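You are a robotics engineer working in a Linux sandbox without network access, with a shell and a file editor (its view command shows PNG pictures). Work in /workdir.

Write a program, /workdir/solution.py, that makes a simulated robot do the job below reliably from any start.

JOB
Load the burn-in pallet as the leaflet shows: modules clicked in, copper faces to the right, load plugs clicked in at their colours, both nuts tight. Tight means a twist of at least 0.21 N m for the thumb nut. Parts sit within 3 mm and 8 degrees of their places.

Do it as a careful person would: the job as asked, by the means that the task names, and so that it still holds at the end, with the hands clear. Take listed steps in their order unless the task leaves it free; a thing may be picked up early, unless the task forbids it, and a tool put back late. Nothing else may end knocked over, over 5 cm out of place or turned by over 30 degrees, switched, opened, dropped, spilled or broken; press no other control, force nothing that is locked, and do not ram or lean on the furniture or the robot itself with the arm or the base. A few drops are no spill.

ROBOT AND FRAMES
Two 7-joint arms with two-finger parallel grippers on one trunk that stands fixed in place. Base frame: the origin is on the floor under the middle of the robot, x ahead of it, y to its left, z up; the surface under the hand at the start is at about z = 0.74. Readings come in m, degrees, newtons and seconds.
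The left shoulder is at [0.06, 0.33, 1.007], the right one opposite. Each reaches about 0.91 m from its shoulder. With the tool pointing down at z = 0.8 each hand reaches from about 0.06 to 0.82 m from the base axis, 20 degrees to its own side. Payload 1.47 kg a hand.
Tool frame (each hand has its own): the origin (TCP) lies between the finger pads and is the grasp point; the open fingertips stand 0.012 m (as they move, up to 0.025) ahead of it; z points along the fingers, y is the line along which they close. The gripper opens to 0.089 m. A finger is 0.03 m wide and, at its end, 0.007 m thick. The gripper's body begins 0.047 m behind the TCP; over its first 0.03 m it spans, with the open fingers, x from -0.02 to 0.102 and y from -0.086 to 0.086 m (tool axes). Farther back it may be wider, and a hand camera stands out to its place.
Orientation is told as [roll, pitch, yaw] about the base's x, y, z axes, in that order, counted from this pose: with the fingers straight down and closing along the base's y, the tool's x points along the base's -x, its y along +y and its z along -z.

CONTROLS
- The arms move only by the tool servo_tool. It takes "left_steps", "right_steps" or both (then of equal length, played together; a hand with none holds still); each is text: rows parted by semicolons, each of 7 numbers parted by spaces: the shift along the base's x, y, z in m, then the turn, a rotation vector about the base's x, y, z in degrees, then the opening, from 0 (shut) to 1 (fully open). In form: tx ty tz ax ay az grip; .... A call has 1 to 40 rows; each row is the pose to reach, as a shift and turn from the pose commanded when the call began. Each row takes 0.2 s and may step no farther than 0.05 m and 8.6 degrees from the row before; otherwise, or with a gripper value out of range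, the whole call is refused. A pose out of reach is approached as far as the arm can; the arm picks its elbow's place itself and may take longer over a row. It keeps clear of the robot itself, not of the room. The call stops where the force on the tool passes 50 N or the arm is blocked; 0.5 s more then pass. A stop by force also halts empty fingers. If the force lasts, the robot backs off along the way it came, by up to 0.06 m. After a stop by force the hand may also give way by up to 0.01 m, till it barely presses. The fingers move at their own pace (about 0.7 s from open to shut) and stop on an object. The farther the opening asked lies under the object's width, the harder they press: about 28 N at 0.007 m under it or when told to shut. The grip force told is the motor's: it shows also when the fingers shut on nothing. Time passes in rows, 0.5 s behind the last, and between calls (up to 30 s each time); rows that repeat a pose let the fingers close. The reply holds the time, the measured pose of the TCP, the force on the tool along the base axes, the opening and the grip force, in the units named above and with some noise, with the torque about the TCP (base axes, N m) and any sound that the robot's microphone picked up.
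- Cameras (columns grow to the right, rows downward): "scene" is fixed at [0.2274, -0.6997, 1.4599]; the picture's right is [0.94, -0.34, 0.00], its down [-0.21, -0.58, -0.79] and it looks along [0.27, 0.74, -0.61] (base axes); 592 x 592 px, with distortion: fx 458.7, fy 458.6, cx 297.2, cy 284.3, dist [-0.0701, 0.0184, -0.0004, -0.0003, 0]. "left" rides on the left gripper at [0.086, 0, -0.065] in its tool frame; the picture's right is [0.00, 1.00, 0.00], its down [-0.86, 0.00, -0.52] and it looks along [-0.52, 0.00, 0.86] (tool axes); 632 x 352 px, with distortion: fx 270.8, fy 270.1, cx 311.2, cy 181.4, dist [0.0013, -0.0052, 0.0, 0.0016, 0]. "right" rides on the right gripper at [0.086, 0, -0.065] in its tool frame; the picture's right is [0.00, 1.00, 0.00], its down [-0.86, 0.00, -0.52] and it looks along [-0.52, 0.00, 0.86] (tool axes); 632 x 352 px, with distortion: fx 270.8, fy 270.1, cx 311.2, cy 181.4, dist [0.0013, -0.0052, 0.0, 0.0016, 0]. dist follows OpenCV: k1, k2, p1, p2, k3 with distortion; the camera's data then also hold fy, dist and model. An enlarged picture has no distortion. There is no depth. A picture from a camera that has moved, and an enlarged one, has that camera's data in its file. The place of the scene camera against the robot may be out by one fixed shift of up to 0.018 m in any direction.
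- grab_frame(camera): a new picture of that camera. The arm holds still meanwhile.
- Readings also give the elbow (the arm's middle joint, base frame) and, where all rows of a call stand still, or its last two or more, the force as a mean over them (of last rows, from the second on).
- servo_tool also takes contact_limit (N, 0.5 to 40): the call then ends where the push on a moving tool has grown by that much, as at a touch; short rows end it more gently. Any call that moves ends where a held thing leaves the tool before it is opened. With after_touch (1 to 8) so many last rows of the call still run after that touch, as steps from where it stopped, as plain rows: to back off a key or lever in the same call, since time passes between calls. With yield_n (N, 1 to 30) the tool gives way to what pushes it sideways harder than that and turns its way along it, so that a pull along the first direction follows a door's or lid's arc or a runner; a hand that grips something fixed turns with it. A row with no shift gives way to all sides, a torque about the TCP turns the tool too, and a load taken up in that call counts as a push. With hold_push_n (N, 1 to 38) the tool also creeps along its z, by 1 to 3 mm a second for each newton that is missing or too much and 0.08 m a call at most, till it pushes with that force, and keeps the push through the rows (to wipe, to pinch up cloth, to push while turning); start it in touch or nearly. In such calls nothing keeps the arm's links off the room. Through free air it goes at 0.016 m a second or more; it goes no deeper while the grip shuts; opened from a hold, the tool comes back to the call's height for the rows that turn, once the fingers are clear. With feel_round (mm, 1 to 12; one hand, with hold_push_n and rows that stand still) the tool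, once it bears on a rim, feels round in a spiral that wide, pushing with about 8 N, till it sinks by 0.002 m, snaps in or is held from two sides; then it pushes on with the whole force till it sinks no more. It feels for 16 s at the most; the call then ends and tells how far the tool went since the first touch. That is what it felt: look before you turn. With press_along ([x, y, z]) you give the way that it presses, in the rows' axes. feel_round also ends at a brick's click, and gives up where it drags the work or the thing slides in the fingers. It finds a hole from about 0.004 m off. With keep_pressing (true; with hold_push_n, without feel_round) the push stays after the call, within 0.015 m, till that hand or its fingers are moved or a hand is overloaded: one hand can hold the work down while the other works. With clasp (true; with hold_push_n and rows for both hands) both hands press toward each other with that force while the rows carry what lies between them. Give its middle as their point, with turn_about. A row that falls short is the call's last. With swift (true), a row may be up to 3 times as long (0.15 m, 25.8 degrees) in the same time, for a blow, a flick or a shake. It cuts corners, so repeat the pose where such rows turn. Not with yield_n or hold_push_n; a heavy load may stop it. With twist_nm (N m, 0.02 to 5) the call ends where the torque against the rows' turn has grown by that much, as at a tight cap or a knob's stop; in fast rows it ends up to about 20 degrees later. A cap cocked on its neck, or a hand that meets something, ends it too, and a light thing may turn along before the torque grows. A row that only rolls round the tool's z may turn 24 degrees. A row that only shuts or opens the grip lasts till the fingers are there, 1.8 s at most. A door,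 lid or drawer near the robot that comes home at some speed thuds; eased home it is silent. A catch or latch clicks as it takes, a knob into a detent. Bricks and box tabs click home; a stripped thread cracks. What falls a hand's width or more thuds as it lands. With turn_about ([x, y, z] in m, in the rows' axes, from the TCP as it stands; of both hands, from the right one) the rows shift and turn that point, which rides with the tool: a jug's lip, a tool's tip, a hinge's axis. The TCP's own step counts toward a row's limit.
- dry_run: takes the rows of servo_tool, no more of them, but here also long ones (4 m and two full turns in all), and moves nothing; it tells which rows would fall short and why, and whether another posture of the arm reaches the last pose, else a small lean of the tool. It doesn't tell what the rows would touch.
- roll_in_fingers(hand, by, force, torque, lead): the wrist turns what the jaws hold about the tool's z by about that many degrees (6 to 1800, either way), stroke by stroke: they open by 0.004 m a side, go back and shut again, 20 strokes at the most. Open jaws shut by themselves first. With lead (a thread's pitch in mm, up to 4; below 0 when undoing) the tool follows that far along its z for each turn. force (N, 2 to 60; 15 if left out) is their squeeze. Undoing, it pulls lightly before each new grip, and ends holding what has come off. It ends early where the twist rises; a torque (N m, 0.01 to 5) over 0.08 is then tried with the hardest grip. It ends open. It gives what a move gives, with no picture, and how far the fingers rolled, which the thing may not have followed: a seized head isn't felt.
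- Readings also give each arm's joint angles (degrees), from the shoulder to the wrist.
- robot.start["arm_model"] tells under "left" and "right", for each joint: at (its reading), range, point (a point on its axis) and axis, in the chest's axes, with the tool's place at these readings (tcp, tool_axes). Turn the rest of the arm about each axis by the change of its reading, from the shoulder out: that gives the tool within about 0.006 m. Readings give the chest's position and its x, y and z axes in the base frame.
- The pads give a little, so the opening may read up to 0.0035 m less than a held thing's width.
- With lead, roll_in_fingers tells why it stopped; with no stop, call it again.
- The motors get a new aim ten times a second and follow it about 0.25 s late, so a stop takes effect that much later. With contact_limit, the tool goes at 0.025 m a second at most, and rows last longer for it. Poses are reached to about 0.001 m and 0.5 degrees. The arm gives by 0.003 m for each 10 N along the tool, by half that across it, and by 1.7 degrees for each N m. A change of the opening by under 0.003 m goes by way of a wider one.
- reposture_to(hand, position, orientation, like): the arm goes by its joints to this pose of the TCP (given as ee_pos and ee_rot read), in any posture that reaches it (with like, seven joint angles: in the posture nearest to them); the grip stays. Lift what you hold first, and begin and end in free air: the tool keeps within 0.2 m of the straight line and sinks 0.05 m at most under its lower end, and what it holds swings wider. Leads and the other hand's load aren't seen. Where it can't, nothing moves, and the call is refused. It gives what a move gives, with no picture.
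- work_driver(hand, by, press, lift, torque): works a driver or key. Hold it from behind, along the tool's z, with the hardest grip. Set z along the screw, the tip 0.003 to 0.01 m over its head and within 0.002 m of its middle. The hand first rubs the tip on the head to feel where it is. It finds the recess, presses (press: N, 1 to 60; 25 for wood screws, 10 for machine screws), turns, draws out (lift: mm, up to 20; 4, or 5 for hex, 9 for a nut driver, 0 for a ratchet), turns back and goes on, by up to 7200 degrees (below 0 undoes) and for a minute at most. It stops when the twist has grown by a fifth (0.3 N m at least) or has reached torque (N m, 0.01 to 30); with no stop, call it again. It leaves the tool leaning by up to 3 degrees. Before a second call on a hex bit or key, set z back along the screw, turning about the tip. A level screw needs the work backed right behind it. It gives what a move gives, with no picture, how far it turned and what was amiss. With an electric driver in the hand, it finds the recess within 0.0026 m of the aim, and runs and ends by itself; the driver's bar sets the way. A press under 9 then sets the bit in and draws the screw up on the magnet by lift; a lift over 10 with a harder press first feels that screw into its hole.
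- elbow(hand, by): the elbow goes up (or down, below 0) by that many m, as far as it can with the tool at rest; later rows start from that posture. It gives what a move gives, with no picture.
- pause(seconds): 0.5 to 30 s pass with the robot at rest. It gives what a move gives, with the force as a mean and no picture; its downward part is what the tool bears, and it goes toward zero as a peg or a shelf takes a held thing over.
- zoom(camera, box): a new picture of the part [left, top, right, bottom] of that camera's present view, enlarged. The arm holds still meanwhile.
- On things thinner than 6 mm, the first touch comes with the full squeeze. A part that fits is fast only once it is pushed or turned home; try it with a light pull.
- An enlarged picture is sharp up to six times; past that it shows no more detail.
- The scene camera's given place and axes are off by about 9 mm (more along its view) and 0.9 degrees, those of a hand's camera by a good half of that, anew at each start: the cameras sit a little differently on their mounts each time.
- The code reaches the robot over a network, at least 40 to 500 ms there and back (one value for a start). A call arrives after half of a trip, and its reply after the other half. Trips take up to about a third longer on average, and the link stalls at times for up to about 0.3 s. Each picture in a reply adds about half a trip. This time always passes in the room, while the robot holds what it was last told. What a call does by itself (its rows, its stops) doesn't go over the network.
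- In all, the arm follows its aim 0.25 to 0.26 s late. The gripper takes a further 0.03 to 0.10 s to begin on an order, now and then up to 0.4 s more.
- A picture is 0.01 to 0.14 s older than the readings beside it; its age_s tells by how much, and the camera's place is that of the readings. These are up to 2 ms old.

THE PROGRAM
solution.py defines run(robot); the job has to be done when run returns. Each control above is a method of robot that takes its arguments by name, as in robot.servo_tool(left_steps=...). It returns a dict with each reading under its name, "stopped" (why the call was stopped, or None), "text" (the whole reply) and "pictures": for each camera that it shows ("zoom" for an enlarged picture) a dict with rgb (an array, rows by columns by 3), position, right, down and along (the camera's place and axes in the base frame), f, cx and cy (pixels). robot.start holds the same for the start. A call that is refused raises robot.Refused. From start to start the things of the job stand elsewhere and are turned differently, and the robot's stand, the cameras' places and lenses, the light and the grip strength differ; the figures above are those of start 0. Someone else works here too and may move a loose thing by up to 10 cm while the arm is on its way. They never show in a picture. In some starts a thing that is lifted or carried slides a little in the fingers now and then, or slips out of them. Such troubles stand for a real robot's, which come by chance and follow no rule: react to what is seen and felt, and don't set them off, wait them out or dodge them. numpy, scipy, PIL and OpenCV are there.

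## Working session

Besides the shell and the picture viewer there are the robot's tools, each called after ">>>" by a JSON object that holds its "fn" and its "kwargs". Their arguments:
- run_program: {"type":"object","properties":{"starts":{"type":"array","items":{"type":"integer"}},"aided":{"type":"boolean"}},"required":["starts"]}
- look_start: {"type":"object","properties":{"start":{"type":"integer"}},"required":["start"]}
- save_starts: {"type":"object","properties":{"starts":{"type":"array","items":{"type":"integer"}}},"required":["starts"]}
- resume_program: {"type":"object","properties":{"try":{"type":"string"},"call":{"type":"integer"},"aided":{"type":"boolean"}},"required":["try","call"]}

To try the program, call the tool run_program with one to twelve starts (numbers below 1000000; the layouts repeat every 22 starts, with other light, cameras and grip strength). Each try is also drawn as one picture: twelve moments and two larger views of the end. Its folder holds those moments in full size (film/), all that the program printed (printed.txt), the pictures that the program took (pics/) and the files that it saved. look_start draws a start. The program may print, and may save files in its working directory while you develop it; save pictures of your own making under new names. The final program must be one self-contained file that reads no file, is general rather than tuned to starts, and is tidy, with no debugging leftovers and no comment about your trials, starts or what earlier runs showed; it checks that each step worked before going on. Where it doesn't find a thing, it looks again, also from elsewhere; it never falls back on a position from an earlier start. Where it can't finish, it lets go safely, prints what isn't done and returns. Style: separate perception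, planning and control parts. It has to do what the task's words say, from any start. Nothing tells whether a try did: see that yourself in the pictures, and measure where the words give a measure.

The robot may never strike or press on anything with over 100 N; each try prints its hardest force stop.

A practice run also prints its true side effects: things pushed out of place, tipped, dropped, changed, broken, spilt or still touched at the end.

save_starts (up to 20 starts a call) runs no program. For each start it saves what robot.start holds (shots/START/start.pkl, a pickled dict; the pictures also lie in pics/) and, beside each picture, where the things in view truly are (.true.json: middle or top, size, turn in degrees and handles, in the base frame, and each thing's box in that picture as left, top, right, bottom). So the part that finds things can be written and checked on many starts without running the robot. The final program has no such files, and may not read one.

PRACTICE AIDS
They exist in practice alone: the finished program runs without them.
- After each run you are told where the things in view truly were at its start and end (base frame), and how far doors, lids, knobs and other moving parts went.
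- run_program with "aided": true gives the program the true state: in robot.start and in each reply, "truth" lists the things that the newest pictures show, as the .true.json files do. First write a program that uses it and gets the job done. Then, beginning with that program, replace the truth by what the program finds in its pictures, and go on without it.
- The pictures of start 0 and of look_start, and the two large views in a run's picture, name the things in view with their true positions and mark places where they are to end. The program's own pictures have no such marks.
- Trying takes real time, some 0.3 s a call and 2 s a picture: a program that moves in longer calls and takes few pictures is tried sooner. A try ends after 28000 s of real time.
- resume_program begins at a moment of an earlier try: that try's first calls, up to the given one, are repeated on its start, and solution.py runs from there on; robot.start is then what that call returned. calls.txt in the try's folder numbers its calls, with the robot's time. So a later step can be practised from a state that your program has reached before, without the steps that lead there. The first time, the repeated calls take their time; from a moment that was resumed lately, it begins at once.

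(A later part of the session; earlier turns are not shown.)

```bash
cd /workdir; cat src/34_detect.py src/36_bench.py src/38_held.py
```

```text
# =============================================================================
# Perception: finding things
# =============================================================================

AREA = ((0.15, -0.75), (1.05, 0.85))


class Chart:
    """A square grid over a piece of the bench; rows run along x, columns along y."""

    def __init__(self, low, high, cell):
        self.low, self.cell = np.array(low[:2], float), cell
        self.shape = tuple(np.int32(np.ceil((np.array(high[:2]) - self.low) / cell)))

    def cells(self, points):
        return (np.asarray(points)[..., :2] - self.low) / self.cell

    def places(self, cells):
        return self.low + np.asarray(cells) * self.cell

    def lookup(self, values, points):
        rows, columns = np.moveaxis(np.clip(np.int32(self.cells(points) + 0.5), 0, np.array(self.shape) - 1), -1, 0)
        return values[rows, columns]

    def points(self):
        return self.places(np.dstack(np.indices(self.shape)))

    def draw(self, values, corners, value, margin):
        """Fill the convex outline of some corners, grown by a margin."""
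        outline = cv2.convexHull(np.int32(16 * self.cells(corners)[:, ::-1]))
        cv2.fillConvexPoly(values, outline, value, shift=4)
        cv2.polylines(values, [outline], True, value, max(1, round(2 * margin / self.cell)), shift=4)

    def flatten(self, view, image, height, border=cv2.BORDER_REPLICATE):
        """An image of a view, laid onto a level plane."""
        inverse = view.pose.inverse()
        lens = np.array([(view.f, 0, view.centre[0]), (0, view.f, view.centre[1]), (0, 0, 1)])
        plane = np.column_stack([self.cell * inverse.R[:, 1], self.cell * inverse.R[:, 0], inverse((*self.low, height))])
        flags = cv2.INTER_LINEAR | cv2.WARP_INVERSE_MAP
        return cv2.warpPerspective(image, lens @ plane, self.shape[::-1], flags=flags, borderMode=border)

    def marked(self, view, mask, height):
        """The cells of a level plane that lie well inside a mask of a view."""
        return cv2.erode(self.flatten(view, np.uint8(mask), height, cv2.BORDER_CONSTANT), np.ones((3, 3))) > 0

    def edge_directions(self, views, height):
        """The direction across edges on a level plane, as a complex number of twice the angle, fused over views."""
        total, weight = np.zeros(self.shape, np.complex64), np.zeros(self.shape, np.float32)
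        for view in views:
            flat = self.flatten(view, cv2.GaussianBlur(np.float32(view.rgb), None, 0.7), height)
            gx, gy = cv2.Sobel(flat, -1, 0, 1, scale=1 / 8), cv2.Sobel(flat, -1, 1, 0, scale=1 / 8)
            xx, yy, xy = (cv2.transform(product, np.ones((1, 3))) for product in (gx * gx, gy * gy, gx * gy))
            seen = self.marked(view, view.clear, height)
            total += (xx - yy + 2j * xy) * seen / (xx + yy + 3 * (2 * WEAK_EDGE) ** 2)
            weight += seen
        return total / (weight + 0.2)


class Matcher:
    """Slides patterns of weighted cells over a chart's values."""

    def __init__(self, values):
        self.shape = values.shape
        self.spectrum = fft.fft2(np.complex64(values), [fft.next_fast_len(count + 40) for count in self.shape])

    def match(self, cells, weights):
        pattern = np.zeros_like(self.spectrum)
        np.add.at(pattern, tuple((np.int32(np.round(cells[:, :2])) % pattern.shape).T), weights)
        return fft.ifft2(self.spectrum * fft.fft2(pattern).conj()).real[:self.shape[0], :self.shape[1]]


def disc(radius):
    return cv2.getStructuringElement(cv2.MORPH_ELLIPSE, (2 * int(radius) + 1,) * 2)


def outline_from_above(kind, rest):
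    """A resting thing's pose about the middle of its top, and that top's edge points, directions and height."""
    pose = kind.resting(rest, 0, 0, 0, 0)
    points, tangents, *_ = kind.shape.edges_from(pose.inverse()(100 * Z_AXIS))
    points, tangents = pose(points), tangents @ pose.R.T
    height = np.median(points[:, 2])
    level, near = (np.abs(points[:, 2] - height) < limit for limit in (0.002, 0.01))
    middle = (points[level].min(axis=0) + points[level].max(axis=0)) / 2 * (1, 1, 0)
    return pose.shifted(-middle), points[near] - middle, np.arctan2(tangents[near, 1], tangents[near, 0]), height


def candidates(kind, rest, views, chart, floor, allowed, count):
    """Places where the edges in the pictures match the top of a resting thing: its poses there, turned each way."""
    pose, points, directions, height = outline_from_above(kind, rest)
    edges = Matcher(chart.edge_directions(views, floor + height))
    yaws = np.linspace(0, 180, min(int(kind.shape.radius / chart.cell) + 8, 60), endpoint=False)
    turns = (0, 90, 180, 270) if kind in (PLUG, SINK) else (0, 180)
    if kind.is_round and abs(rest[2, 2]) > 0.5:
        yaws = turns = [0.0]
    elif kind is PLUG:
        yaws = np.hstack([yaws, yaws + 180])
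    best, best_yaw = np.zeros(chart.shape, np.float32), np.zeros(chart.shape)
    for yaw in yaws:
        across = -np.exp(2j * (directions + np.radians(yaw)))
        score = edges.match(points @ turn(Z_AXIS, yaw).T / chart.cell, across / len(across))
        best_yaw[score > best], best = yaw, np.maximum(score, best)
    best *= allowed
    peaks = np.argwhere((best == ndimage.maximum_filter(best, 9)) & (best > 0.12))
    peaks = peaks[np.argsort(-best[tuple(peaks.T)])[:count]]
    return [[flat_pose(*chart.places(cell), floor, best_yaw[tuple(cell)] + more) * pose for more in turns]
            for cell in peaks]


def views_of(point, views, count):
    """The few views that show a point best."""
    views = [view for view in views if view.sees(point[None])[0]]
    return sorted(views, key=lambda view: np.linalg.norm(view.pose.p - point))[:count]


def settle_on_edges(kind, pose, views, covers=(), shift=0.008, degrees=8.0):
    """The nearby pose, at the same height, that best fits the pictures; and how well it does."""
    if kind.is_round and abs(pose.R[2, 2]) > 0.5:
        degrees = 0.0
    freedom = slack((shift, shift, 0), (0, 0, min(degrees, np.degrees(1.5 * shift / kind.shape.radius))))
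    pose = fit_shape(kind.shape, search_shape(kind.shape, pose, views, freedom, covers), views, freedom, covers=covers)
    return pose, likeness(kind.shape, pose, views, covers)


def detect(kind, rest, views, chart, floor, allowed, count):
    """Likely poses of a kind of thing, each with its likeness."""
    found = []
    for poses in candidates(kind, rest, views, chart, floor, allowed, 25 * count):
        near = views_of(poses[0](kind.middle), views, 4)
        poses = [pose for pose in poses if near and tone_support(kind.shape, pose, near) > 0.4]
        if poses:
            pose, match = max((settle_on_edges(kind, pose, near) for pose in poses), key=lambda fit: fit[1])
            found.append((pose, match * (0.8 if len(near) == 1 else 1.0)))
        if len(found) >= 2 * count + 3:
            break
    return sorted(found, key=lambda fit: -fit[1])


def guess_pallet(views, floor):
    """Where a rectangle of the pallet's size holds the most green: its pose, turned either way."""
    chart, height = Chart(*AREA, 0.004), floor + BOARD_TOP * MM
    green = sum(np.float32(chart.marked(view, has_tone(view.hsv, "green") & view.clear, height)) for view in views)
    seen = sum(np.float32(chart.marked(view, view.clear, height)) for view in views)
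    share, guesses = Matcher(np.minimum(2 * green / np.maximum(seen, 1), 1)), []
    points = np.array(list(grid(range(-188, 189, 4), range(-104, 105, 4), [0])))
    weights = np.where((np.abs(points) < PALLET.high).all(axis=1), 1.0, -1.0)
    for yaw in range(0, 180, 2):
        score = share.match(points @ turn(Z_AXIS, yaw).T * MM / chart.cell, weights)
        guesses.append((score.max(), *chart.places(np.unravel_index(score.argmax(), score.shape)), yaw))
    _, x, y, yaw = max(guesses)
    return [flat_pose(x, y, floor, yaw + more) for more in (0, 180)]


def calibrate(guesses, close_views, other_views):
    """Correct a camera's mount on the pallet; returns the pallet's pose and how well it fits."""
    fits = []
    for guess in guesses:
        close_views[0].camera.mount = Pose()
        pose = search_shape(PALLET.shape, guess, close_views[:1], slack((0.016, 0.016, 0), (0, 0, 3)))
        for views, reaches in ((close_views, (12, 10, 8, 6, 6, 4, 4, 3, 2, 2)), (close_views + other_views, (2, 1.5, 1))):
            pose = fit_shape(PALLET.shape, pose, views, slack((0.02, 0.02, 0.005), (0, 0, 5)), reaches,
                             mount_freedom=slack((0.005,) * 3, (0.6,) * 3))
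        fits.append((edge_support(PALLET.shape, pose, close_views), pose, close_views[0].camera.mount))
    support, pose, close_views[0].camera.mount = max(fits, key=lambda fit: fit[0])
    return pose, support


def colour_votes(points, views, covers):
    """How often the points show each of the plugs' colours."""
    seen = [(view, points[view.sees(points, covers)]) for view in views]
    hsv = np.vstack([np.zeros((1, 3))] + [view.colours_at(spots) for view, spots in seen if len(spots)])
    return np.array([has_tone(hsv, colour).mean() for colour in COLOURS])


def read_labels(pallet, views):
    """The socket that belongs to each colour, from the labels on the pallet."""
    labels = [pallet(np.array(list(grid((x - 10, x, x + 10), (LABEL_Y - 2,), (BOARD_TOP,)))) * MM) for x in SLOT_X]
    votes = np.array([colour_votes(label, views, [(pallet, PALLET.shape.solids)]) for label in labels])
    return {COLOURS[colour]: SLOT_X[socket] for socket, colour in zip(*linear_sum_assignment(-votes))}


def plug_colour(pose, views):
    points = np.vstack([pose(PLUG.shape.spots_from(pose.inverse()(view.pose.p))[0]) for view in views])
    return COLOURS[colour_votes(points, views, [(pose, PLUG.shape.solids)]).argmax()]
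# =============================================================================
# Perception: the state of the bench
# =============================================================================

ROUGH_FLOOR = 0.74
CHART, FINE_CHART = Chart(*AREA, 0.002), Chart(*AREA, 0.001)
CLUTTER_LEVELS = np.arange(0.0, 0.081, 0.01)
LEAFLET_SLOPE, LEAFLET_TOP, LEAFLET_SKEW = 1.74, 0.27, 0.035
SURE, DOUBTFUL = 0.5, 0.35


class Bench:
    """Where the known things are, and how high everything else stands above the bench."""

    def __init__(self, pallet, sockets):
        self.floor, self.sockets = pallet.p[2], sockets
        self.pallet = Thing(PALLET, pallet)
        self.things = [self.pallet]
        self.surface = np.zeros(CHART.shape, bool)
        self.leaflets, self.clutter = np.zeros((2, *CHART.shape), np.float32)

    def of_kind(self, kind):
        return [thing for thing in self.things if thing.kind is kind]

    def loose(self, kind):
        return [thing for thing in self.of_kind(kind) if thing.holder is not self.pallet]

    def empty_seats(self, kind):
        seated = [self.pallet.pose.inverse()(thing.middle)[0] / MM for thing in self.of_kind(kind) if thing.holder is self.pallet]
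        return [x for x in FITTINGS[kind].xs if all(abs(x - other) > 10 for other in seated)]

    def missing(self):
        return [kind for kind, count in {RACK: 1, **PARTS}.items() if len(self.of_kind(kind)) < count]

    def put(self, thing, pose):
        """Note a thing's new pose, and that of all it holds."""
        for held in self.things:
            if held.holder is thing:
                held.pose = pose * thing.pose.inverse() * held.pose
        thing.pose = pose

    def forget(self, thing):
        self.things = [other for other in self.things if thing not in (other, other.holder)]

    def covers(self, thing):
        """The things that may hide a thing from a camera."""
        near = [other for other in self.things if other is not thing
                and np.linalg.norm(other.middle - thing.middle) < 0.06 + other.kind.shape.radius + thing.kind.shape.radius]
        return [(other.pose, other.kind.shape.solids) for other in near]

    def relief(self, margin, without=(), clutter=True):
        """The height above the bench of whatever stands at each cell of the fine chart, grown by a margin."""
        pieces = [thing.pose(piece) for thing in self.things if thing not in without for piece in thing.kind.pieces]
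        heights = np.zeros(FINE_CHART.shape, np.float32)
        for corners in sorted(pieces, key=lambda corners: corners[:, 2].max()):
            FINE_CHART.draw(heights, corners, corners[:, 2].max() - self.floor + margin, margin)
        rest = cv2.dilate(np.maximum(self.leaflets, self.clutter * clutter), disc(margin / CHART.cell))
        return np.maximum(heights, cv2.resize(rest + margin * (rest > 0), FINE_CHART.shape[::-1]))

    def free_spots(self, without):
        """For each cell of the chart, how far the bare bench reaches around it."""
        bare = self.surface & (self.relief(0.0, without)[::2, ::2] == 0)
        return cv2.distanceTransform(np.uint8(bare), cv2.DIST_L2, 5) * CHART.cell

    def map_surface(self, views):
        """Find how far the bench reaches, and the leaflets that lean on it."""
        bare = np.any([CHART.marked(view, has_tone(view.hsv, "bench") & view.clear, self.floor) for view in views], axis=0)
        rows, columns = (np.flatnonzero(bare.sum(axis=axis) * CHART.cell > 0.25) for axis in (1, 0))
        self.surface[rows[0]:rows[-1], columns[0]:columns[-1]] = True
        white = sum(np.int32(CHART.marked(view, has_tone(view.hsv, "white") & view.clear, self.floor)) for view in views)
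        seen = sum(np.int32(CHART.marked(view, view.clear, self.floor)) for view in views)
        paper = np.uint8((2 * white >= seen) & (seen > 0) & self.surface & ~bare & (self.relief(0.0)[::2, ::2] == 0))
        for outline in cv2.findContours(cv2.morphologyEx(paper, cv2.MORPH_OPEN, disc(1)), cv2.RETR_EXTERNAL, 1)[0]:
            if min(cv2.minAreaRect(outline)[1]) * CHART.cell > 0.04 and outline[:, 0, 1].max() > rows[-1] - 10:
                card = cv2.fillConvexPoly(np.zeros(CHART.shape, np.uint8), cv2.convexHull(outline), 1)
                card[outline[:, 0, 1].min() + int(LEAFLET_SKEW / CHART.cell):] = 0
                behind_foot = np.cumsum(np.maximum.accumulate(card, axis=0), axis=0, dtype=np.float32) * CHART.cell
                self.leaflets = np.maximum(self.leaflets, np.minimum(LEAFLET_SLOPE * behind_foot, LEAFLET_TOP))

    def unexplained(self, view, relief):
        """The pixels of a view that show neither the bare bench nor anything in a relief."""
        pixels = np.dstack(np.meshgrid(*(np.arange(2, count, 4) for count in view.size)))
        known = ~CHART.lookup(self.surface, view.lift(pixels, self.floor))
        for height in np.arange(0.002, min(LEAFLET_TOP, view.pose.p[2] - self.floor), 0.006):
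            known |= FINE_CHART.lookup(relief, view.lift(pixels, self.floor + height)) > height
        known = cv2.resize(np.uint8(known), tuple(view.size), interpolation=cv2.INTER_NEAREST) > 0
        return view.clear & ~known & ~has_tone(view.hsv, "bench")

    def map_clutter(self, views):
        """Carve out the things that belong to no known kind, where the views show the bench."""
        relief = self.relief(0.005, clutter=False)
        masks = [(view, has_tone(view.hsv, "bench") & view.clear, self.unexplained(view, relief)) for view in views]
        standing = np.any([CHART.marked(view, odd, self.floor) for view, _, odd in masks], axis=0)
        heights = np.zeros(CHART.shape, np.float32)
        for level in CLUTTER_LEVELS:
            standing &= ~np.any([CHART.marked(view, bare, self.floor + level) for view, bare, _ in masks], axis=0)
            standing = cv2.morphologyEx(np.uint8(standing), cv2.MORPH_OPEN, disc(1)) > 0
            heights[standing] = level + CLUTTER_LEVELS[1]
        seen = sum(np.int32(CHART.marked(view, view.clear, self.floor)) for view in views)
        self.clutter = np.where(seen >= 2, heights, np.maximum(heights, self.clutter))

    def unknown_spots(self, reach):
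        """Points round which all the clutter lies, the highest share of it first."""
        left, spots = np.float32(self.clutter > 0), []
        while left.sum() * CHART.cell ** 2 > 2e-4:
            share = cv2.blur(left, (int(reach / CHART.cell),) * 2) * left
            spots.append(np.array([*CHART.places(np.unravel_index(share.argmax(), share.shape)), self.floor]))
            left[np.linalg.norm(CHART.points() - spots[-1][:2], axis=2) < reach] = 0.0
        return spots

    def shows(self, thing, views):
        """Whether the views show a thing where it is believed to be."""
        return settle_on_edges(thing.kind, thing.pose, views, self.covers(thing), shift=0.002, degrees=2.0)[1] > DOUBTFUL

    def confirm(self, thing, views, shift=0.004, degrees=4.0):
        """Refit a thing to the views; False if they show that it is no longer there."""
        pose, match = settle_on_edges(thing.kind, thing.pose, views, self.covers(thing), shift, degrees)
        if match > DOUBTFUL:
            self.put(thing, pose)
        return match > DOUBTFUL

    def follow_pallet(self, views):
        """Refit the pallet, as far as the views show it; False if they show that it has gone."""
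        pallet, covers = self.pallet, self.covers(self.pallet)
        if sum(scan.count for scan in scan_edges(PALLET.shape, pallet.pose, views, MM, covers)) < 60:
            return True
        pose = fit_shape(PALLET.shape, pallet.pose, views, slack((0.001, 0.001, 0), (0, 0, 0.2)), covers=covers)
        if edge_support(PALLET.shape, pose, views, covers) < SURE:
            return self.confirm(pallet, views, 0.01, 4.0)
        self.put(pallet, pose)
        return True

    def find_pallet(self, views):
        """Find the pallet after it has been moved; False if the views do not show it."""
        before = self.pallet.pose
        self.put(self.pallet, min(guess_pallet(views, self.floor), key=lambda pose: pose.gap(before)[1]))
        if not self.confirm(self.pallet, views, 0.016, 4.0):
            self.put(self.pallet, before)
            return False
        return True

    def update(self, views, low, high):
        """Bring a part of the bench up to date."""
        for thing in list(self.things):
            near = views_of(thing.middle, views, 4)
            inside = ((thing.middle[:2] > low) & (thing.middle[:2] < high)).all()
            if inside and len(near) > 1 and self.pallet not in (thing, thing.holder) and not self.confirm(thing, near):
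                self.forget(thing)
        self.search(views, low, high, tipped=True)
        self.map_clutter(views)

    def add(self, found):
        """Take in the likeliest of the things found, as far as they are missing and leave each other room."""
        for match, thing in sorted(found, key=lambda entry: -entry[0]):
            taken = any(thing.overlaps(other) and other is not thing.holder for other in self.things)
            twice = thing.colour and any(other.colour == thing.colour for other in self.things)
            if match > SURE and thing.kind in self.missing() and not taken and not twice:
                self.things.append(thing)

    def search(self, views, low=AREA[0], high=AREA[1], tipped=False):
        """Look for the missing things in a part of the bench, lying as usual or also tipped."""
        chart = Chart(np.maximum(low, AREA[0]), np.minimum(high, AREA[1]), CHART.cell)
        points = chart.points()
        allowed = CHART.lookup(self.surface, points) & (FINE_CHART.lookup(self.relief(0.0, clutter=False), points) == 0)
        found = []
        for kind in self.missing():
            count = PARTS.get(kind, 1) - len(self.of_kind(kind))
            for rest in kind.rests if tipped else kind.rests[:1]:
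                for pose, match in detect(kind, rest, views, chart, self.floor, allowed, count):
                    colour = plug_colour(pose, views_of(pose.p, views, 4)) if kind is PLUG else ""
                    found.append((match, Thing(kind, pose, colour)))
        self.add(found)
        self.add(self.racked_plugs(views))
        return found

    def racked_plugs(self, views):
        for rack, y in grid(self.of_kind(RACK), RACK_Y):
            plug = Thing(PLUG, rack.pose * Pose(np.array([0, y, RACK_TOP]) * MM), holder=rack)
            near = views_of(plug.middle, views, 4)
            if near:
                plug.pose, match = settle_on_edges(PLUG, plug.pose, near, self.covers(plug), shift=0.002)
                plug.colour = plug_colour(plug.pose, near)
                yield match, plug
# =============================================================================
# Perception: parts in the fingers
# =============================================================================

PAD_MIDDLE = 0.014 * Z_AXIS


def squared_by_pads(planned, actual):
    """A part's pose in the tool frame once the pads have shut on it: centred and square between them."""
    error = actual * planned.inverse()
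    slide = (error(PAD_MIDDLE) - PAD_MIDDLE) * (1, 0, 1)
    return planned.turned(turn(Y_AXIS, rotation_vector(error.R)[1]), PAD_MIDDLE).shifted(slide)


def pose_in_fingers(kind, held, view, covers=(), good=SURE):
    """A part's pose in the tool frame, and how well it fits the picture.

    Between the pads a part can only slide, and swing about the line along which they close.
    """
    tool, fits = view.tool, []
    freedom = slack((0.006, 0, 0.007), (0, 6, 0), tool.R)
    for slide, swing in ((0, 0), (0.01, 0), *grid((0, 0.01), (-11, 11, -22, 22, -33, 33))):
        pose = tool * held.turned(turn(Y_AXIS, swing), PAD_MIDDLE).shifted(slide * Z_AXIS)
        pose = fit_shape(kind.shape, search_shape(kind.shape, pose, [view], freedom, covers), [view], freedom, covers=covers)
        fits.append((tool.inverse() * pose, edge_support(kind.shape, pose, [view], covers)))
        if fits[-1][1] > good:
            break
    return max(fits, key=lambda fit: fit[1])


def farthest_move(kind, before, after):
    """How far the corner of a thing moves that moves most between two poses."""
    return np.linalg.norm(after(kind.corners) - before(kind.corners), axis=1).max()
```

```bash
cd /workdir; cat src/40_kinematics.py src/42_grasps.py src/46_routes.py
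```

```text
# =============================================================================
# Planning: what the arms can reach
# =============================================================================

TOOL_DOWN = np.diag([-1.0, 1.0, -1.0])
SHOULDER = {"left": np.array([0.06, 0.33, 1.007]), "right": np.array([0.06, -0.33, 1.007])}
JOINT_SIGN = {"left": np.array([-1, 1, -1, 1, -1, 1, -1]), "right": np.ones(7)}
UPPER_ARM = np.array([0.0525, 0.0, 0.293])
FOREARM = np.array([-0.0775, 0.0, 0.3425])
WRIST_TO_TCP = np.array([-0.076, 0.0, 0.2468])
LONGEST_REACH = 0.641
JOINT_LOW = np.array([-165, -100, -165, 30, -120, -80, -160])
JOINT_HIGH = np.array([165, 105, 165, 172, 120, 160, 160])
LAST_JOINT_TRIALS = np.arange(-160.0, 161.0, 8.0)


def tool_rotation(yaw, tilt=0.0):
    """Fingers down, turned by yaw, then leaned by tilt so that the camera side rises."""
    return turn(Z_AXIS, yaw) @ turn(Y_AXIS, tilt) @ TOOL_DOWN


def _stacked_turn(axis, radians):
    i, j = ((1, 2), (2, 0), (0, 1))[axis]
    matrix = np.zeros(np.shape(radians) + (3, 3))
    matrix[..., axis, axis] = 1.0
    matrix[..., i, i] = matrix[..., j, j] = np.cos(radians)
    matrix[..., j, i] = np.sin(radians)
    matrix[..., i, j] = -np.sin(radians)
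    return matrix


def best_postures(hand, poses):
    """For each tool pose the easiest posture and its strain, which is infinite where there is none."""
    R = np.array([pose.R for pose in poses]) @ np.diag([-1.0, -1.0, 1.0])
    p = np.array([pose.p for pose in poses]) - SHOULDER[hand]
    q7 = np.radians(LAST_JOINT_TRIALS)
    R6 = R[:, None] @ _stacked_turn(2, -q7)
    wrist = p[:, None] - R6 @ WRIST_TO_TCP
    reach = np.linalg.norm(wrist, axis=2)
    a, b = np.linalg.norm(UPPER_ARM), np.linalg.norm(FOREARM)
    straight = np.arctan2(UPPER_ARM[0], UPPER_ARM[2]) - np.arctan2(FOREARM[0], FOREARM[2])
    q4 = straight + np.arccos(np.clip((reach ** 2 - a * a - b * b) / (2 * a * b), -1, 1))
    in_forearm = _stacked_turn(1, -q4) @ UPPER_ARM + FOREARM
    in_wrist = np.einsum("nkij,nki->nkj", R6, wrist)
    sine = -in_wrist[..., 1] / in_forearm[..., 0]
    q5 = np.arcsin(np.clip(sine, -1, 1))
    q6 = np.arctan2(in_forearm[..., 0] * np.cos(q5), in_forearm[..., 2])
    q6 -= np.arctan2(in_wrist[..., 0], in_wrist[..., 2])
    R3 = R6 @ _stacked_turn(1, -q6) @ _stacked_turn(2, -q5) @ _stacked_turn(1, -q4)
    q1, q3 = np.arctan2(R3[..., 1, 2], R3[..., 0, 2]), np.arctan2(R3[..., 2, 1], -R3[..., 2, 0])
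    q2 = np.arccos(np.clip(R3[..., 2, 2], -1, 1))
    flip = np.abs(q3) > np.pi / 2
    q = np.stack([q1 + np.pi * flip, np.where(flip, -q2, q2), q3 + np.pi * flip, q4, q5, q6, q7 + 0 * q1], axis=2)
    q = wrap(np.degrees(q))
    elbow_height = (R3 @ UPPER_ARM)[..., 2]
    elbow_up = unit(R3 @ UPPER_ARM - wrist * (np.einsum("nki,nki->nk", R3 @ UPPER_ARM, wrist) / reach ** 2)[..., None])
    valid = (reach < LONGEST_REACH) & (np.abs(sine) < 0.98) & ((q > JOINT_LOW) & (q < JOINT_HIGH)).all(axis=2)
    valid &= (elbow_height > -0.06) & (wrist[..., 2] > -0.16)
    strain = (1 - elbow_up[..., 2]) + 0.5 * (q[..., 4] / 90) ** 2 + 0.3 * (q[..., 6] / 160) ** 4
    strain += (np.maximum(reach - 0.59, 0) / 0.033) ** 2 + (np.maximum(q[..., 3] - 150, 0) / 20) ** 2
    strain = np.where(valid, strain, np.inf)
    best, rows = strain.argmin(axis=1), np.arange(len(poses))
    return q[rows, best] * JOINT_SIGN[hand], strain[rows, best]


def split_rotation(R):
    """A tool rotation as a lean from straight down (a rotation vector, radians) and a spin in degrees."""
    axis = np.cross(-Z_AXIS, R[:, 2])
    lean = unit(axis) * np.arctan2(np.linalg.norm(axis), -R[2, 2])
    return lean, Pose(R=Rotation.from_rotvec(-lean).as_matrix() @ R @ TOOL_DOWN).yaw


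def bearing(hand, point):
    """The direction from a shoulder to a point, in degrees."""
    x, y, _ = point - SHOULDER[hand]
    return np.degrees(np.arctan2(y, x))


def wrist_bearing(hand, pose):
    return bearing(hand, pose.p - WRIST_TO_TCP[2] * pose.R[:, 2])


def wrist_spin(hand, pose, last_joint):
    """The tool's spin, unwrapped so that it agrees with an angle of the arm's last joint."""
    expected = wrist_bearing(hand, pose) + 180.0 - last_joint * JOINT_SIGN[hand][6]
    return expected + wrap(split_rotation(pose.R)[1] - expected)


def swing_path(hand, start, last_joint, goal):
    """Poses along a straight line, spun the way round that keeps the last joint inside its range."""
    goal_joints, strain = best_postures(hand, [goal])
    spin_from = wrist_spin(hand, start, last_joint)
    spin_to = wrist_spin(hand, goal, goal_joints[0, 6] if np.isfinite(strain[0]) else 0.0)
    lean_from, lean_to = split_rotation(start.R)[0], split_rotation(goal.R)[0]
    swing = abs(spin_to - spin_from) + np.degrees(np.linalg.norm(lean_to - lean_from))
    steps = int(np.ceil(max(swing / 8.0, start.gap(goal)[0] / 0.046, 1)))
    path = []
    for s in np.linspace(0, 1, steps + 1)[1:]:
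        lean = Rotation.from_rotvec(lean_from + s * (lean_to - lean_from)).as_matrix()
        path.append(Pose(start.p + s * (goal.p - start.p), lean @ tool_rotation(spin_from + s * (spin_to - spin_from))))
    return path
# =============================================================================
# Planning: grasps
# =============================================================================

GRIPPER_BODY = np.array([((-22, -53, -80), (31, 53, -45)), ((-38, -55, -170), (38, 55, -80)),
                         ((78, -14, -100), (100, 14, -66)), ((95, -14, -95), (108, 14, -76)),
                         ((31, -14, -125), (90, 14, -88)), ((-57, -30, -118), (-33, 30, -82)),
                         ((-38, -38, -230), (38, 38, -170))]) * MM
WRIST_SWEEP = 0.131
PAD_HALF_WIDTH, PAD_LENGTH, OVER_BENCH = 15.5, 26.0, 2.5


@dataclass(frozen=True)
class Pinch:
    """Where the fingers may pinch a part: the closing axis; the box between the pads (mm); whether the
    hold is good for putting the part in, only for carrying it, or only for sliding it over the bench;
    and the axes that may be upright when it is picked up or put down."""
    axis: int
    low: tuple
    high: tuple
    use: str = "fit"
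    uprights: tuple = (0, 1, 2)


PINCHES = {
    MODULE: (Pinch(0, (-10, -22, 4), (10, 22, 42)), Pinch(2, (-10, -22, 0), (10, 22, 42), "carry")),
    SINK: (Pinch(1, (-19, -20.4, 34), (19, 20.4, 54)), Pinch(0, (-19, -20, 20), (19, 20, 54), "carry")),
    PLUG: (Pinch(0, (-16, -8, 0), (16, 8, 28)), Pinch(1, (-16, -8, 0), (16, 8, 28)),
           *(Pinch(2, (x - 4, -2, -14), (x + 4, 2, 28), "carry", (1,)) for x in PIN_X)),
    SLEEVE: (Pinch(1, (-3, -11, 0), (3, 11, 66)),),
    BAR: tuple(Pinch(1, (x - 22, -14, 0), (x + 22, 14, 12), "slide" if x else "fit") for x in range(-140, 141, 70)),
    NUT: (Pinch(1, (-3, -15, 2), (3, 15, 18)),),
}


def shell(boxes, spacing):
    """Points all over the faces of boxes."""
    faces = []
    for low, high in boxes:
        ticks = [np.linspace(a, b, int(np.ceil((b - a) / spacing)) + 1) for a, b in zip(low, high)]
        points = np.stack(np.meshgrid(*ticks), axis=-1).reshape(-1, 3)
        faces.append(points[((points == low) | (points == high)).any(axis=1)])
    return np.vstack(faces)


@lru_cache
def body_points():
    wrist = [ring(60) * radius - z * Z_AXIS for radius, z in ((0.09, 0.19), (0.12, 0.215), (WRIST_SWEEP, 0.25))]
    return np.vstack([shell(GRIPPER_BODY[[0, 2, 3]], 0.009), shell(GRIPPER_BODY[[1, 4, 5, 6]], 0.016), *wrist])


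@lru_cache
def part_points(kind):
    return shell([np.array([kind.low, kind.high]) * MM], 0.01)


@lru_cache(maxsize=64)
def hand_points(opening, width):
    """The surface of a hand whose fingers shut from an opening to a width, in the tool frame."""
    pads = finger_boxes(width)
    return np.vstack([body_points(), shell(finger_boxes(opening), 0.008), shell(pads[[0, len(pads) // 2]], 0.008)])


@dataclass(eq=False)
class Grip:
    """One way of turning the hand to a part, with all the bites that it can take there, the best first."""
    R: np.ndarray
    bites: np.ndarray
    costs: np.ndarray
    width: float
    use: str = "fit"

    def grasp(self, bite=0):
        """The tool's pose in the part's frame."""
        return Pose(self.bites[bite], self.R)


def rate_bites(kind, pinch, R):
    """Places for the fingertips (mm) that leave room for whatever the part rests on: how much of the part
    the pads cover there, and what pinching it off centre costs."""
    middle = np.add(pinch.low, pinch.high) / 2
    ticks = [[middle[k]] if k == pinch.axis else np.arange(pinch.low[k] + 0.5, pinch.high[k]) for k in range(3)]
    face = np.array(list(grid(*ticks))) - middle
    local = face @ R
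    tips = np.array(list(grid(np.arange(-22, 23, 2.0), [0], local[:, 2].min() + np.arange(4, 38, 1 + len(face) // 900))))
    reach = middle + tips @ R.T + PAD_HALF_WIDTH * np.abs(R[:, 0]) * np.sign(R[:, 2])
    bounds = np.where(R[:, 2] > 0, kind.high, (*kind.low[:2], pinch.low[2]))
    inside = ((bounds - reach) * np.sign(R[:, 2]) > OVER_BENCH) | (np.abs(R[:, 2]) < 0.3)
    tips = tips[inside[:, pinch.uprights].all(axis=1)]
    behind = tips[:, None, 2] - local[:, 2]
    covered = (np.abs(local[:, 0] - tips[:, None, 0]) < PAD_HALF_WIDTH - 1) & (behind > 0) & (behind < PAD_LENGTH)
    cover = covered.sum(axis=1)
    centres = covered @ face / np.maximum(cover, 1)[:, None]
    lever, aside = np.linalg.norm(centres[:, :2], axis=1), centres @ R[:, 0] - tips[:, 0]
    return middle + tips @ R.T, cover, (lever / 4) ** 2 + (aside / 10) ** 2 + 0.01 * (tips[:, 2] - local[:, 2].min())


@lru_cache
def grips_of(kind):
    """All the grips on a kind of part, ten degrees apart."""
    grips = []
    for pinch in PINCHES[kind]:
        width, turns = (pinch.high[pinch.axis] - pinch.low[pinch.axis]) * MM, []
        for side, angle in grid(SIDES, range(0, 360, 10)):
            closing = side * np.eye(3)[pinch.axis]
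            approach = turn(closing, angle) @ (X_AXIS if pinch.axis == 2 else -Z_AXIS)
            turns.append(np.column_stack([np.cross(closing, approach), closing, approach]))
        rated = [rate_bites(kind, pinch, R) for R in turns]
        most = max(cover.max(initial=0) for _, cover, _ in rated)
        for R, (tips, cover, costs) in zip(turns, rated):
            costs = costs + 3 * (1 - cover / most) ** 2 + (pinch.use != "fit")
            order = np.flatnonzero((cover > 0.2 * most) & (costs < 5))
            order = order[np.argsort(costs[order])]
            order = np.hstack([order[:20], order[20::1 + len(order) // 25]])
            bites = tips[order] * MM - fingertip(width) * R[:, 2]
            body = (body_points() @ R.T + bites[:, None]) / MM
            free = ~((body > np.subtract(kind.low, 8)) & (body < np.add(kind.high, 8))).all(axis=2).any(axis=1)
            if free.any():
                grips.append(Grip(R, bites[free], costs[order][free], width, pinch.use))
    return grips
# =============================================================================
# Planning: routes and viewpoints
# =============================================================================

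ROUTE_MARGIN, SAFE_LEVEL = 0.014, 0.12
PARKED = {"left": Pose((0.30, 0.55, 1.06), tool_rotation(215)), "right": Pose((0.30, -0.55, 1.06), tool_rotation(145))}
SWEEP_LANES = {"left": (0.47, 0.17), "right": (-0.42, -0.12)}
SWEEP_STATIONS, SWEEP_HEIGHT = ((0.50, 12), (0.59, 31), (0.74, 31)), 1.08


def inward(hand, point):
    """The level direction from a point toward a shoulder."""
    return unit((SHOULDER[hand] - point) * (1, 1, 0))


def hover_over(tool, points, relief, floor, least):
    """The pose above a tool pose where all the points that ride with the tool clear a relief."""
    return tool.raised(max(least, sinking(tool(points), relief, floor) + 0.005))


def plan_route(hand, start, last_joint, goal, points, relief, floor):
    """A path for the points that ride with the tool: up, and across to above the goal.

    It passes over all that could stand on the bench, where the arm reaches that high.
    """
    allowed = max(0.0, *(sinking(pose(points), relief, floor) for pose in (start, goal)))
    routes = []
    for level, pull in grid((SAFE_LEVEL, SAFE_LEVEL / 2), (0.0, 0.05, 0.12, 0.2)):
        first, last = (pose.shifted(pull * inward(hand, pose.p)) for pose in (start, goal))
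        across = [first, *swing_path(hand, first, last_joint, last)]
        height = max(pose.p[2] + sinking(pose(points), relief, floor, level) for pose in across)
        across = [pose.raised(max(height - pose.p[2], 0.0)) for pose in across]
        ends = evenly_spaced([start, across[0]], 0.02, 8.0) + evenly_spaced([across[-1], goal], 0.02, 8.0)
        depth = max(sinking(pose(points), relief, floor) for pose in ends) - allowed
        beyond = np.isinf(best_postures(hand, across + ends)[1]).any()
        detour = max(height - floor - 0.2, 0.0) + pull / 2 + SAFE_LEVEL - level
        routes.append((100 * max(depth, 0.0) + beyond + detour, len(routes), [across[0], *across]))
        if routes[-1][0] < 0.025:
            break
    return min(routes)[2]


def sweep_poses(hand):
    """Tool poses from which a camera sees its half of the bench."""
    for y, stations in zip(SWEEP_LANES[hand], (SWEEP_STATIONS, SWEEP_STATIONS[::-1])):
        for x, tilt in stations:
            R = tool_rotation(180, tilt)
            yield Pose((x, y, SWEEP_HEIGHT) - R @ NOMINAL_CAMERA.p, R)


def calibration_poses(hand, pallet):
    """Tool poses from which a camera sees the pallet from different sides."""
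    middle = pallet(BOARD_TOP * MM * Z_AXIS)
    for swing, tilt, distance in ((0, 31, 0.26), (80, 5, 0.27), (0, -10, 0.25), (-80, 5, 0.27)):
        pose = viewing_pose(middle, distance, bearing(hand, middle) + 180 + swing, tilt)
        poses = [pose.shifted(pull * inward(hand, middle)) for pull in np.arange(0, 0.14, 0.012)]
        easy = np.flatnonzero(best_postures(hand, poses)[1] < 1.5)
        yield poses[easy[0] if len(easy) else -1]


def viewpoints(hand, point, distance, count, points, relief, floor):
    """Tool poses from which a camera faces a point, from directions as different as the arm allows."""
    ways = list(grid((31, 44, 10, 57), (0, -45, 45, -90, 90)))
    for pull in np.arange(0, 0.6, 0.04):
        target = point + pull * unit((HANDY_SPOT[0], SHOULDER[hand][1], point[2]) - point)
        poses = [viewing_pose(target, distance, bearing(hand, target) + 180 + swing, tilt) for tilt, swing in ways]
        poses = [pose.raised(max(sinking(pose(points), relief, floor, SAFE_LEVEL), 0.0)) for pose in poses]
        poses = [pose for pose, strain in zip(poses, best_postures(hand, poses)[1]) if strain < 2.0]
        if len(poses) > 2 * count:
            break
    eyes, chosen = np.array([pose(NOMINAL_CAMERA.p) for pose in poses]), [0]
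    while len(chosen) < count:
        chosen.append(np.linalg.norm(eyes[:, None] - eyes[chosen], axis=2).min(axis=1).argmax())
    return [poses[index] for index in chosen]
```

```bash
cd /workdir; cat src/44_plans.py src/50_arm.py
```

```text
# =============================================================================
# Planning: carrying a part from place to place
# =============================================================================

# The gap between open pad and part, the margin kept from everything else, and the cost of making do with them.
CLEARANCES = ((0.008, 0.005, 0.0), (0.005, 0.004, 0.5), (0.003, 0.002, 1.5))
HOVER = 0.03
LEANS = (0, -7, 7, -14, 14)
HANDY_SPOT = np.array([0.42, 0.0])
RELAY_COST = 5.0


@dataclass
class Stop:
    """One end of a carry: the poses of part and tool, and how wide the fingers open there."""
    part: Pose
    tool: Pose
    opening: float
    lean: float


@dataclass
class Carry:
    hand: str
    grasp: Pose
    width: float
    pick: Stop
    place: Stop
    cost: float
    use: str


def tilt_of(R):
    return np.degrees(np.arccos(np.clip(-R[2, 2], -1, 1)))


def sinking(points, relief, floor, level=0.9 * OVER_BENCH * MM):
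    """How deep the deepest of some points lies in a relief that is nowhere lower than a level."""
    return (np.maximum(FINE_CHART.lookup(relief, points), level) + floor - points[..., 2]).max(axis=-1)


class Site:
    """A place for a part, and what it costs to hold the part there with each grip."""

    def __init__(self, kind, pose, reliefs, floor, fitting=None, leans=(0,)):
        self.kind, self.pose, self.reliefs, self.floor, self.fitting = kind, pose, reliefs, floor, fitting
        self.ways = list(grid(kind.twin_poses(pose) if kind.is_round or fitting else [pose], leans))
        self.grips, self._levels = grips_of(kind), {}

    def tool(self, way, grasp):
        """The tool's pose for a grasp, leaning sideways about the fingertips if that way does."""
        pose, lean = self.ways[way]
        tool = pose * grasp
        return tool.turned(turn(np.cross(tool.R[:, 1], Z_AXIS), lean), tool(0.018 * Z_AXIS)) if lean else tool

    def opening(self, way, width, level):
        return width + 2 * CLEARANCES[level][0] + 0.0005 * abs(self.ways[way][1])

    def rate(self, grasps):
        """For each hand, way and grasp the cost of strain and tilt."""
        most, easy = (self.fitting.tilt + 3, 0.7 * self.fitting.tilt + 3) if self.fitting else (72, 50)
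        upward = np.array([pose.R[2] for pose, _ in self.ways])
        level = np.abs(upward @ np.array([grasp.R[:, 1] for grasp in grasps]).T) < 0.2
        tilts = np.degrees(np.arccos(np.clip(-upward @ np.array([grasp.R[:, 2] for grasp in grasps]).T, -1, 1)))
        chosen = np.argwhere(level & (tilts < most))
        rise = HOVER + (self.fitting.entry * MM if self.fitting else HOVER)
        tools = [self.tool(way, grasps[index]).raised(rise) for way, index in chosen]
        extra = (tilts / easy) ** 2 + np.array([(lean / 8) ** 2 for _, lean in self.ways])[:, None]
        costs = {hand: np.full(tilts.shape, np.inf) for hand in SHOULDER}
        for hand in SHOULDER if tools else ():
            strain = best_postures(hand, tools)[1]
            costs[hand][tuple(chosen.T)] = np.where(strain < (2.0 if self.fitting else 4.0), strain, np.inf)
        return {hand: cost + extra for hand, cost in costs.items()}

    @cached_property
    def strains(self):
        return self.rate([grip.grasp() for grip in self.grips])

    def levels(self, way, grip):
        """For each bite the widest of the clearances that leaves the hand room."""
        if (way, grip) not in self._levels:
            tool = self.tool(way, grip.grasp())
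            shifts = (grip.bites - grip.bites[0]) @ (tool.R @ grip.R.T).T
            levels = np.full(len(shifts), len(CLEARANCES))
            for level in reversed(range(len(CLEARANCES))):
                points = tool(hand_points(self.opening(way, grip.width, level), grip.width))
                left = levels == level + 1
                levels[left] -= sinking(points + shifts[left, None], self.reliefs[level], self.floor) < 0
            self._levels[way, grip] = levels
        return self._levels[way, grip]

    def options(self, grip, strains):
        """For each bite of a grip the least cost, and the way that gives it."""
        penalties = np.array([cost for _, _, cost in CLEARANCES] + [np.inf])
        costs = np.full((len(self.ways), len(grip.bites)), np.inf)
        for way in np.argsort(strains)[:14]:
            if strains[way] + grip.costs[0] < (costs + grip.costs).min() + 0.5:
                costs[way] = strains[way] + penalties[self.levels(way, grip)]
        return costs.min(axis=0), costs.argmin(axis=0)

    def stop(self, way, grip, bite):
        opening = self.opening(way, grip.width, self.levels(way, grip)[bite])
        return Stop(self.ways[way][0], self.tool(way, grip.grasp(bite)), opening, self.ways[way][1])

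    def stop_for(self, hand, grasp, width):
        """The best stop for a part that is already held, or None."""
        grip = Grip(grasp.R, grasp.p[None], np.zeros(1), width)
        costs, ways = self.options(grip, self.rate([grasp])[hand][:, 0])
        return self.stop(ways[0], grip, 0) if np.isfinite(costs[0]) else None


def carry_bounds(start, end):
    """The least that each hand and grip could cost between two sites, in rising order."""
    uses = ("fit",) if end.fitting else ("fit", "carry")
    own = np.array([grip.costs[0] if grip.use in uses else np.inf for grip in start.grips])
    bounds = {hand: own + start.strains[hand].min(axis=0) + end.strains[hand].min(axis=0) for hand in SHOULDER}
    return sorted((bound[index], hand, index) for hand, bound in bounds.items() for index in np.flatnonzero(bound < np.inf))


def plan_carry(start, end, limit=np.inf):
    """The cheapest carry between two sites that costs less than a limit, or None."""
    best = None
    for bound, hand, index in carry_bounds(start, end):
        if bound >= limit:
            break
        grip = start.grips[index]
        (picks, pick_ways), (places, place_ways) = (site.options(grip, site.strains[hand][:, index]) for site in (start, end))
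        costs = grip.costs + picks + places
        bite = costs.argmin()
        if costs[bite] < limit:
            limit = costs[bite]
            stops = start.stop(pick_ways[bite], grip, bite), end.stop(place_ways[bite], grip, bite)
            best = Carry(hand, grip.grasp(bite), grip.width, *stops, limit, "fit" if end.fitting else "carry")
    return best


def turns_to_go(kind, R):
    """How many quarter turns in the fingers it takes to stand a part upright."""
    if any((R @ twin)[2, 2] > 0.5 for twin in kind.twins):
        return 0
    level_pinch = kind.is_round or any(pinch.axis != 2 and abs(R[2, pinch.axis]) < 0.5 for pinch in PINCHES[kind])
    return 1 if abs(R[2, 2]) < 0.5 and level_pinch else 2


class Planner:
    """Plans for one part, among all else that is on the bench."""

    def __init__(self, bench, thing):
        self.bench, self.thing, self.kind = bench, thing, thing.kind
        self.reliefs = [bench.relief(margin, without=[thing]) for _, margin, _ in CLEARANCES]

    def site(self, pose, **options):
        return Site(self.kind, pose, self.reliefs, self.bench.floor, **options)

    def seat(self, x):
        fitting = FITTINGS[self.kind]
        return self.site(self.bench.pallet.pose * fitting.seat(x), fitting=fitting)

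    def spare_sites(self, near, rests):
        """Sites on the bare bench, spread out round a point, where the part can be set down."""
        room, points = self.bench.free_spots(without=[self.thing]), CHART.points()
        merit = np.minimum(room, 0.08) - 0.12 * np.linalg.norm(points - near[:2], axis=2)
        merit[(room < 0.04) | (points[..., 0] < 0.3) | (points[..., 0] > 0.68)] = -np.inf
        outline = part_points(self.kind)
        for _ in range(7):
            spot = points[np.unravel_index(merit.argmax(), merit.shape)]
            merit[np.linalg.norm(points - spot, axis=2) < 0.12] = -np.inf
            for rest in rests:
                for yaw in range(0, 360, 360 if self.kind.is_round and abs(rest[2, 2]) > 0.5 else 30):
                    pose = self.kind.resting(rest, *spot, self.bench.floor, yaw)
                    if CHART.lookup(room, pose(outline)).min() > 0.02:
                        yield self.site(pose)

    def direct(self, x, limit=np.inf):
        return plan_carry(self.site(self.thing.pose), self.seat(x), limit)

    def relay(self, x, limit=np.inf):
        """The first leg of the cheapest way to a seat over a spare site, at the cost of both legs; or None."""
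        if limit < RELAY_COST + 4:
            return None
        start, end, best = self.site(self.thing.pose, leans=LEANS), self.seat(x), None
        rests = self.kind.rests if turns_to_go(self.kind, self.thing.pose.R) > 1 else self.kind.rests[:1]
        sites = self.spare_sites((self.thing.middle[:2] + end.pose.p[:2] + 2 * HANDY_SPOT) / 4, rests)
        bounds = [(site, carry_bounds(start, site), carry_bounds(site, end)) for site in sites]
        bounds = [(first[0][0] + second[0][0], first[0][0], site) for site, first, second in bounds if first and second]
        for bound, first_bound, site in sorted(bounds, key=lambda entry: entry[0])[:25]:
            second = plan_carry(site, end, limit - RELAY_COST - first_bound) if bound + RELAY_COST < limit else None
            first = second and plan_carry(start, site, limit - RELAY_COST - second.cost)
            if first:
                first.cost += second.cost + RELAY_COST
                best, limit = first, first.cost - 0.3
        return best

    def slide(self, x, limit=np.inf):
        """The cheapest way to pull the part over the bench to where it can be lifted into a seat; or None."""
        if limit < RELAY_COST or all(grip.use != "slide" for grip in grips_of(self.kind)):
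            return None
        start, end, best = self.site(self.thing.pose, leans=LEANS), self.seat(x), None
        room = self.bench.free_spots(without=[self.thing])
        outline = self.thing.pose(part_points(self.kind))
        least_room = min(CHART.lookup(room, outline).min(), 0.012)
        pulls = [(strains[way, index] + start.grips[index].costs[0], hand, way, start.grips[index])
                 for hand, strains in start.strains.items() for way, index in np.argwhere(strains < np.inf)]
        pulls = [pull for pull in sorted(pulls, key=lambda pull: pull[0]) if start.levels(*pull[2:])[0] < len(CLEARANCES)]
        for shift in map(np.array, grid(np.arange(-0.09, 0.02, 0.015), np.arange(-0.12, 0.121, 0.04), [0])):
            if not pulls or CHART.lookup(room, outline + np.linspace(0, 1, 12)[:, None, None] * shift).min() < least_room:
                continue
            own = RELAY_COST - 2 + 5 * np.linalg.norm(shift)
            site = self.site(self.thing.pose.shifted(shift), leans=LEANS)
            for cost, hand, way, grip in pulls[:4]:
                if site.levels(way, grip)[0] < len(CLEARANCES):
                    second = plan_carry(self.site(site.pose), end, limit - cost - own)
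                    if second:
                        limit = cost + own + second.cost
                        stops = start.stop(way, grip, 0), site.stop(way, grip, 0)
                        best = Carry(hand, grip.grasp(), grip.width, *stops, limit, "slide")
                    break
        return best

    def improvement(self, x, limit):
        """As a last resort, a carry that leaves the part handier and nearer to upright; or None."""
        if limit < np.inf:
            return None
        start, now = self.site(self.thing.pose, leans=LEANS), turns_to_go(self.kind, self.thing.pose.R)
        for turns in range(now + 1):
            rests = [rest for rest in self.kind.rests if turns_to_go(self.kind, rest) == turns]
            best = None
            for site in itertools.islice(self.spare_sites(HANDY_SPOT, rests), 60):
                best = plan_carry(start, site, best.cost - 0.3 if best else np.inf) or best
            if best:
                return best
        return None

    def set_down(self, hand, grasp, width):
        """A stop on the bare bench for the part as it is held now, or None."""
        for rest in self.kind.rests:
            for site in self.spare_sites((self.thing.middle[:2] + HANDY_SPOT) / 2, [rest]):
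                stop = site.stop_for(hand, grasp, width)
                if stop:
                    return stop
        return None


def plan_next(bench, things, x):
    """Which of some parts to take next toward a seat, and its carry; or None."""
    planners = [Planner(bench, thing) for thing in sorted(things, key=lambda thing: np.linalg.norm(thing.middle[:2] - HANDY_SPOT))]
    chosen, best = None, None
    for method in (Planner.direct, Planner.slide, Planner.relay, Planner.improvement):
        for planner in planners if not best or method is Planner.direct else [chosen]:
            carry = method(planner, x, best.cost if best else np.inf)
            if carry:
                chosen, best = planner, carry
    return best and (chosen.thing, best)


def next_seat(bench, kind):
    """The seat to fill next, and the loose parts that may go there. Far seats come first."""
    fitting, things = FITTINGS[kind], bench.loose(kind)
    empty = bench.empty_seats(kind)
    if kind is PLUG:
        colour = next(colour for colour in COLOURS if bench.sockets[colour] in empty)
        return bench.sockets[colour], [thing for thing in things if thing.colour == colour]
    supply = np.mean([thing.middle for thing in things] or [bench.pallet.middle], axis=0)
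    return max(empty, key=lambda x: np.linalg.norm(bench.pallet.pose(fitting.seat(x).p) - supply)), things
# =============================================================================
# Control: one arm
# =============================================================================

FULL_OPENING = 0.089
FAST, STEADY, FINE = 0.047, 0.008, 0.002
ROW_TURN, CALL_ROWS, CALL_TURN = 8.2, 40, 160.0
TREMOR_BY_STEP = ((FINE, STEADY, FAST), (0.0005, 0.0009, 0.0024))
STIFFNESS, LIGHT_TOUCH = 1400.0, 3.0
WHOLE_PICTURE = [0, 0, 632, 352]


class Arm:
    """Moves one hand through absolute poses and keeps its latest readings.

    Rows count from the commanded pose, which the robot does not tell. It is tracked as the aim, with
    a doubt (m) that says how much the readings, which tremble with each move, may correct it.
    """

    def __init__(self, robot, hand):
        self.robot, self.hand, self.camera = robot, hand, Camera()
        self.reply, self.offsets, self.clicks = robot.start, [], 0
        self.aim, self.doubt, self.opening = self.reading, 0.001, FULL_OPENING

    def _read(self, name):
        return self.reply[f"{self.hand}_{name}"]

    @property
    def reading(self):
        turned = Rotation.from_euler("xyz", self._read("ee_rot"), degrees=True).as_matrix()
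        return Pose(self._read("ee_pos"), turned @ TOOL_DOWN)

    @property
    def offset(self):
        """What to add to the arm's readings so that they agree with its camera's places."""
        return self.camera.shift + (np.median(self.offsets[-25:], axis=0) if self.offsets else 0.0)

    @property
    def pose(self):
        return self.reading.shifted(self.offset)

    @property
    def target(self):
        """The pose that the arm was last told to hold."""
        return self.aim.shifted(self.offset)

    @property
    def joints(self):
        return np.array(self._read("joint angles"))

    @property
    def width(self):
        return self._read("gripper_width")

    @property
    def force(self):
        return np.array(self.reply.get(f"{self.hand}_mean force") or self._read("force"))

    @property
    def stopped(self):
        return self.reply["stopped"] or ""

    def _note(self, reply):
        self.reply = reply
        self.clicks += any(word in str(reply.get("heard", "")) for word in ("snap", "click"))

    def _servo(self, poses, **options):
        grip = np.clip(self.opening / FULL_OPENING, 0.0, 1.0)
        rows = [(*(pose.p - self.aim.p), *rotation_vector(pose.R @ self.aim.R.T), grip) for pose in poses]
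        text = "; ".join(" ".join(f"{value:.5f}" for value in row) for row in rows)
        self._note(self.robot.servo_tool(**{f"{self.hand}_steps": text}, **options))

    def _track(self, path):
        """Update the aim after a call along a path; True if the hand got to its end."""
        distance, angle = path[-1].gap(self.reading)
        if "on the row's line" in self.stopped:
            self.aim, self.doubt = nearest_on(path, self.reading.p), np.hypot(self.doubt, 0.0005)
            return False
        if self.stopped or distance > 0.012 + 2 * self.doubt or angle > 3.0:
            self.aim, self.doubt = self.reading, 0.004
            return False
        steps = [max(shift, 0.004 * degrees) for shift, degrees in map(Pose.gap, path, path[1:])]
        tremor = np.interp(max([step for step in steps if step > 1e-4][-3:], default=FAST), *TREMOR_BY_STEP)
        trust = self.doubt ** 2 / (self.doubt ** 2 + tremor ** 2 + (np.linalg.norm(self.force) / STIFFNESS) ** 2 / 2)
        self.aim, self.doubt = path[-1].toward(self.reading, trust), np.hypot(self.doubt * np.sqrt(1 - trust), 0.0001)
        return True

    def follow(self, path, step=FAST, **options):
        """Move through the poses of a path; True if the hand arrived."""
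        rows = [pose.shifted(-self.offset) for pose in path]
        while rows:
            rows = evenly_spaced([self.aim, *rows], step, ROW_TURN)
            call = list(itertools.takewhile(lambda pose: self.aim.gap(pose)[1] < CALL_TURN, rows[:CALL_ROWS]))
            rows = rows[len(call):]
            self._servo(call, **options)
            if not self._track([self.aim, *call]):
                return False
        return True

    def creep(self, path, force=LIGHT_TOUCH):
        """Move slowly through the poses of a path; False if something was met on the way."""
        return self.follow(path, 0.005, contact_limit=force)

    def jump(self, pose):
        """Go to a pose by the joints, into the easiest posture; False if the robot refuses."""
        aim = pose.shifted(-self.offset)
        angles = Rotation.from_matrix(aim.R @ TOOL_DOWN).as_euler("xyz", degrees=True)
        try:
            self._note(self.robot.reposture_to(hand=self.hand, position=aim.p.tolist(), orientation=angles.tolist(),
                                               like=best_postures(self.hand, [pose])[0][0].tolist()))
        except self.robot.Refused:
            return False
        self.doubt = 0.0002
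        return self._track([aim, aim])

    def set_fingers(self, opening):
        self.opening = opening
        self._servo([self.aim] * 2)

    def press(self, force, rows=3, **options):
        """Push straight down with a force, then ease off."""
        self._servo([self.aim] * rows, hold_push_n=force, press_along=[0, 0, -1], **options)
        if "the measured one" in self.stopped:
            self.aim, self.doubt = self.reading, 0.0007
        else:
            self.aim, self.doubt = Pose(self.reading.p - self.force / STIFFNESS, self.aim.R), 0.0015
            self.follow([Pose(self.pose.p, self.aim.R)], STEADY)

    def roll(self, degrees, torque):
        """Turn a nut along its thread; returns how far the fingers rolled, and whether they met the torque."""
        self._note(self.robot.roll_in_fingers(hand=self.hand, by=degrees, force=15, torque=torque,
                                              lead=float(np.sign(degrees)) * THREAD_PITCH))
        self.aim, self.doubt, self.opening = self.reading, 0.001, self.width
        return abs(float(self.reply.get("fingers rolled", 0.0))), "torque asked for" in self.stopped

    def look(self):
        view = View(self.robot.zoom(camera=self.hand, box=WHOLE_PICTURE)["pictures"]["zoom"], self.camera, self.width)
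        self.offsets.append(view.tool.p - self.camera.shift - self.reading.p)
        return view
```

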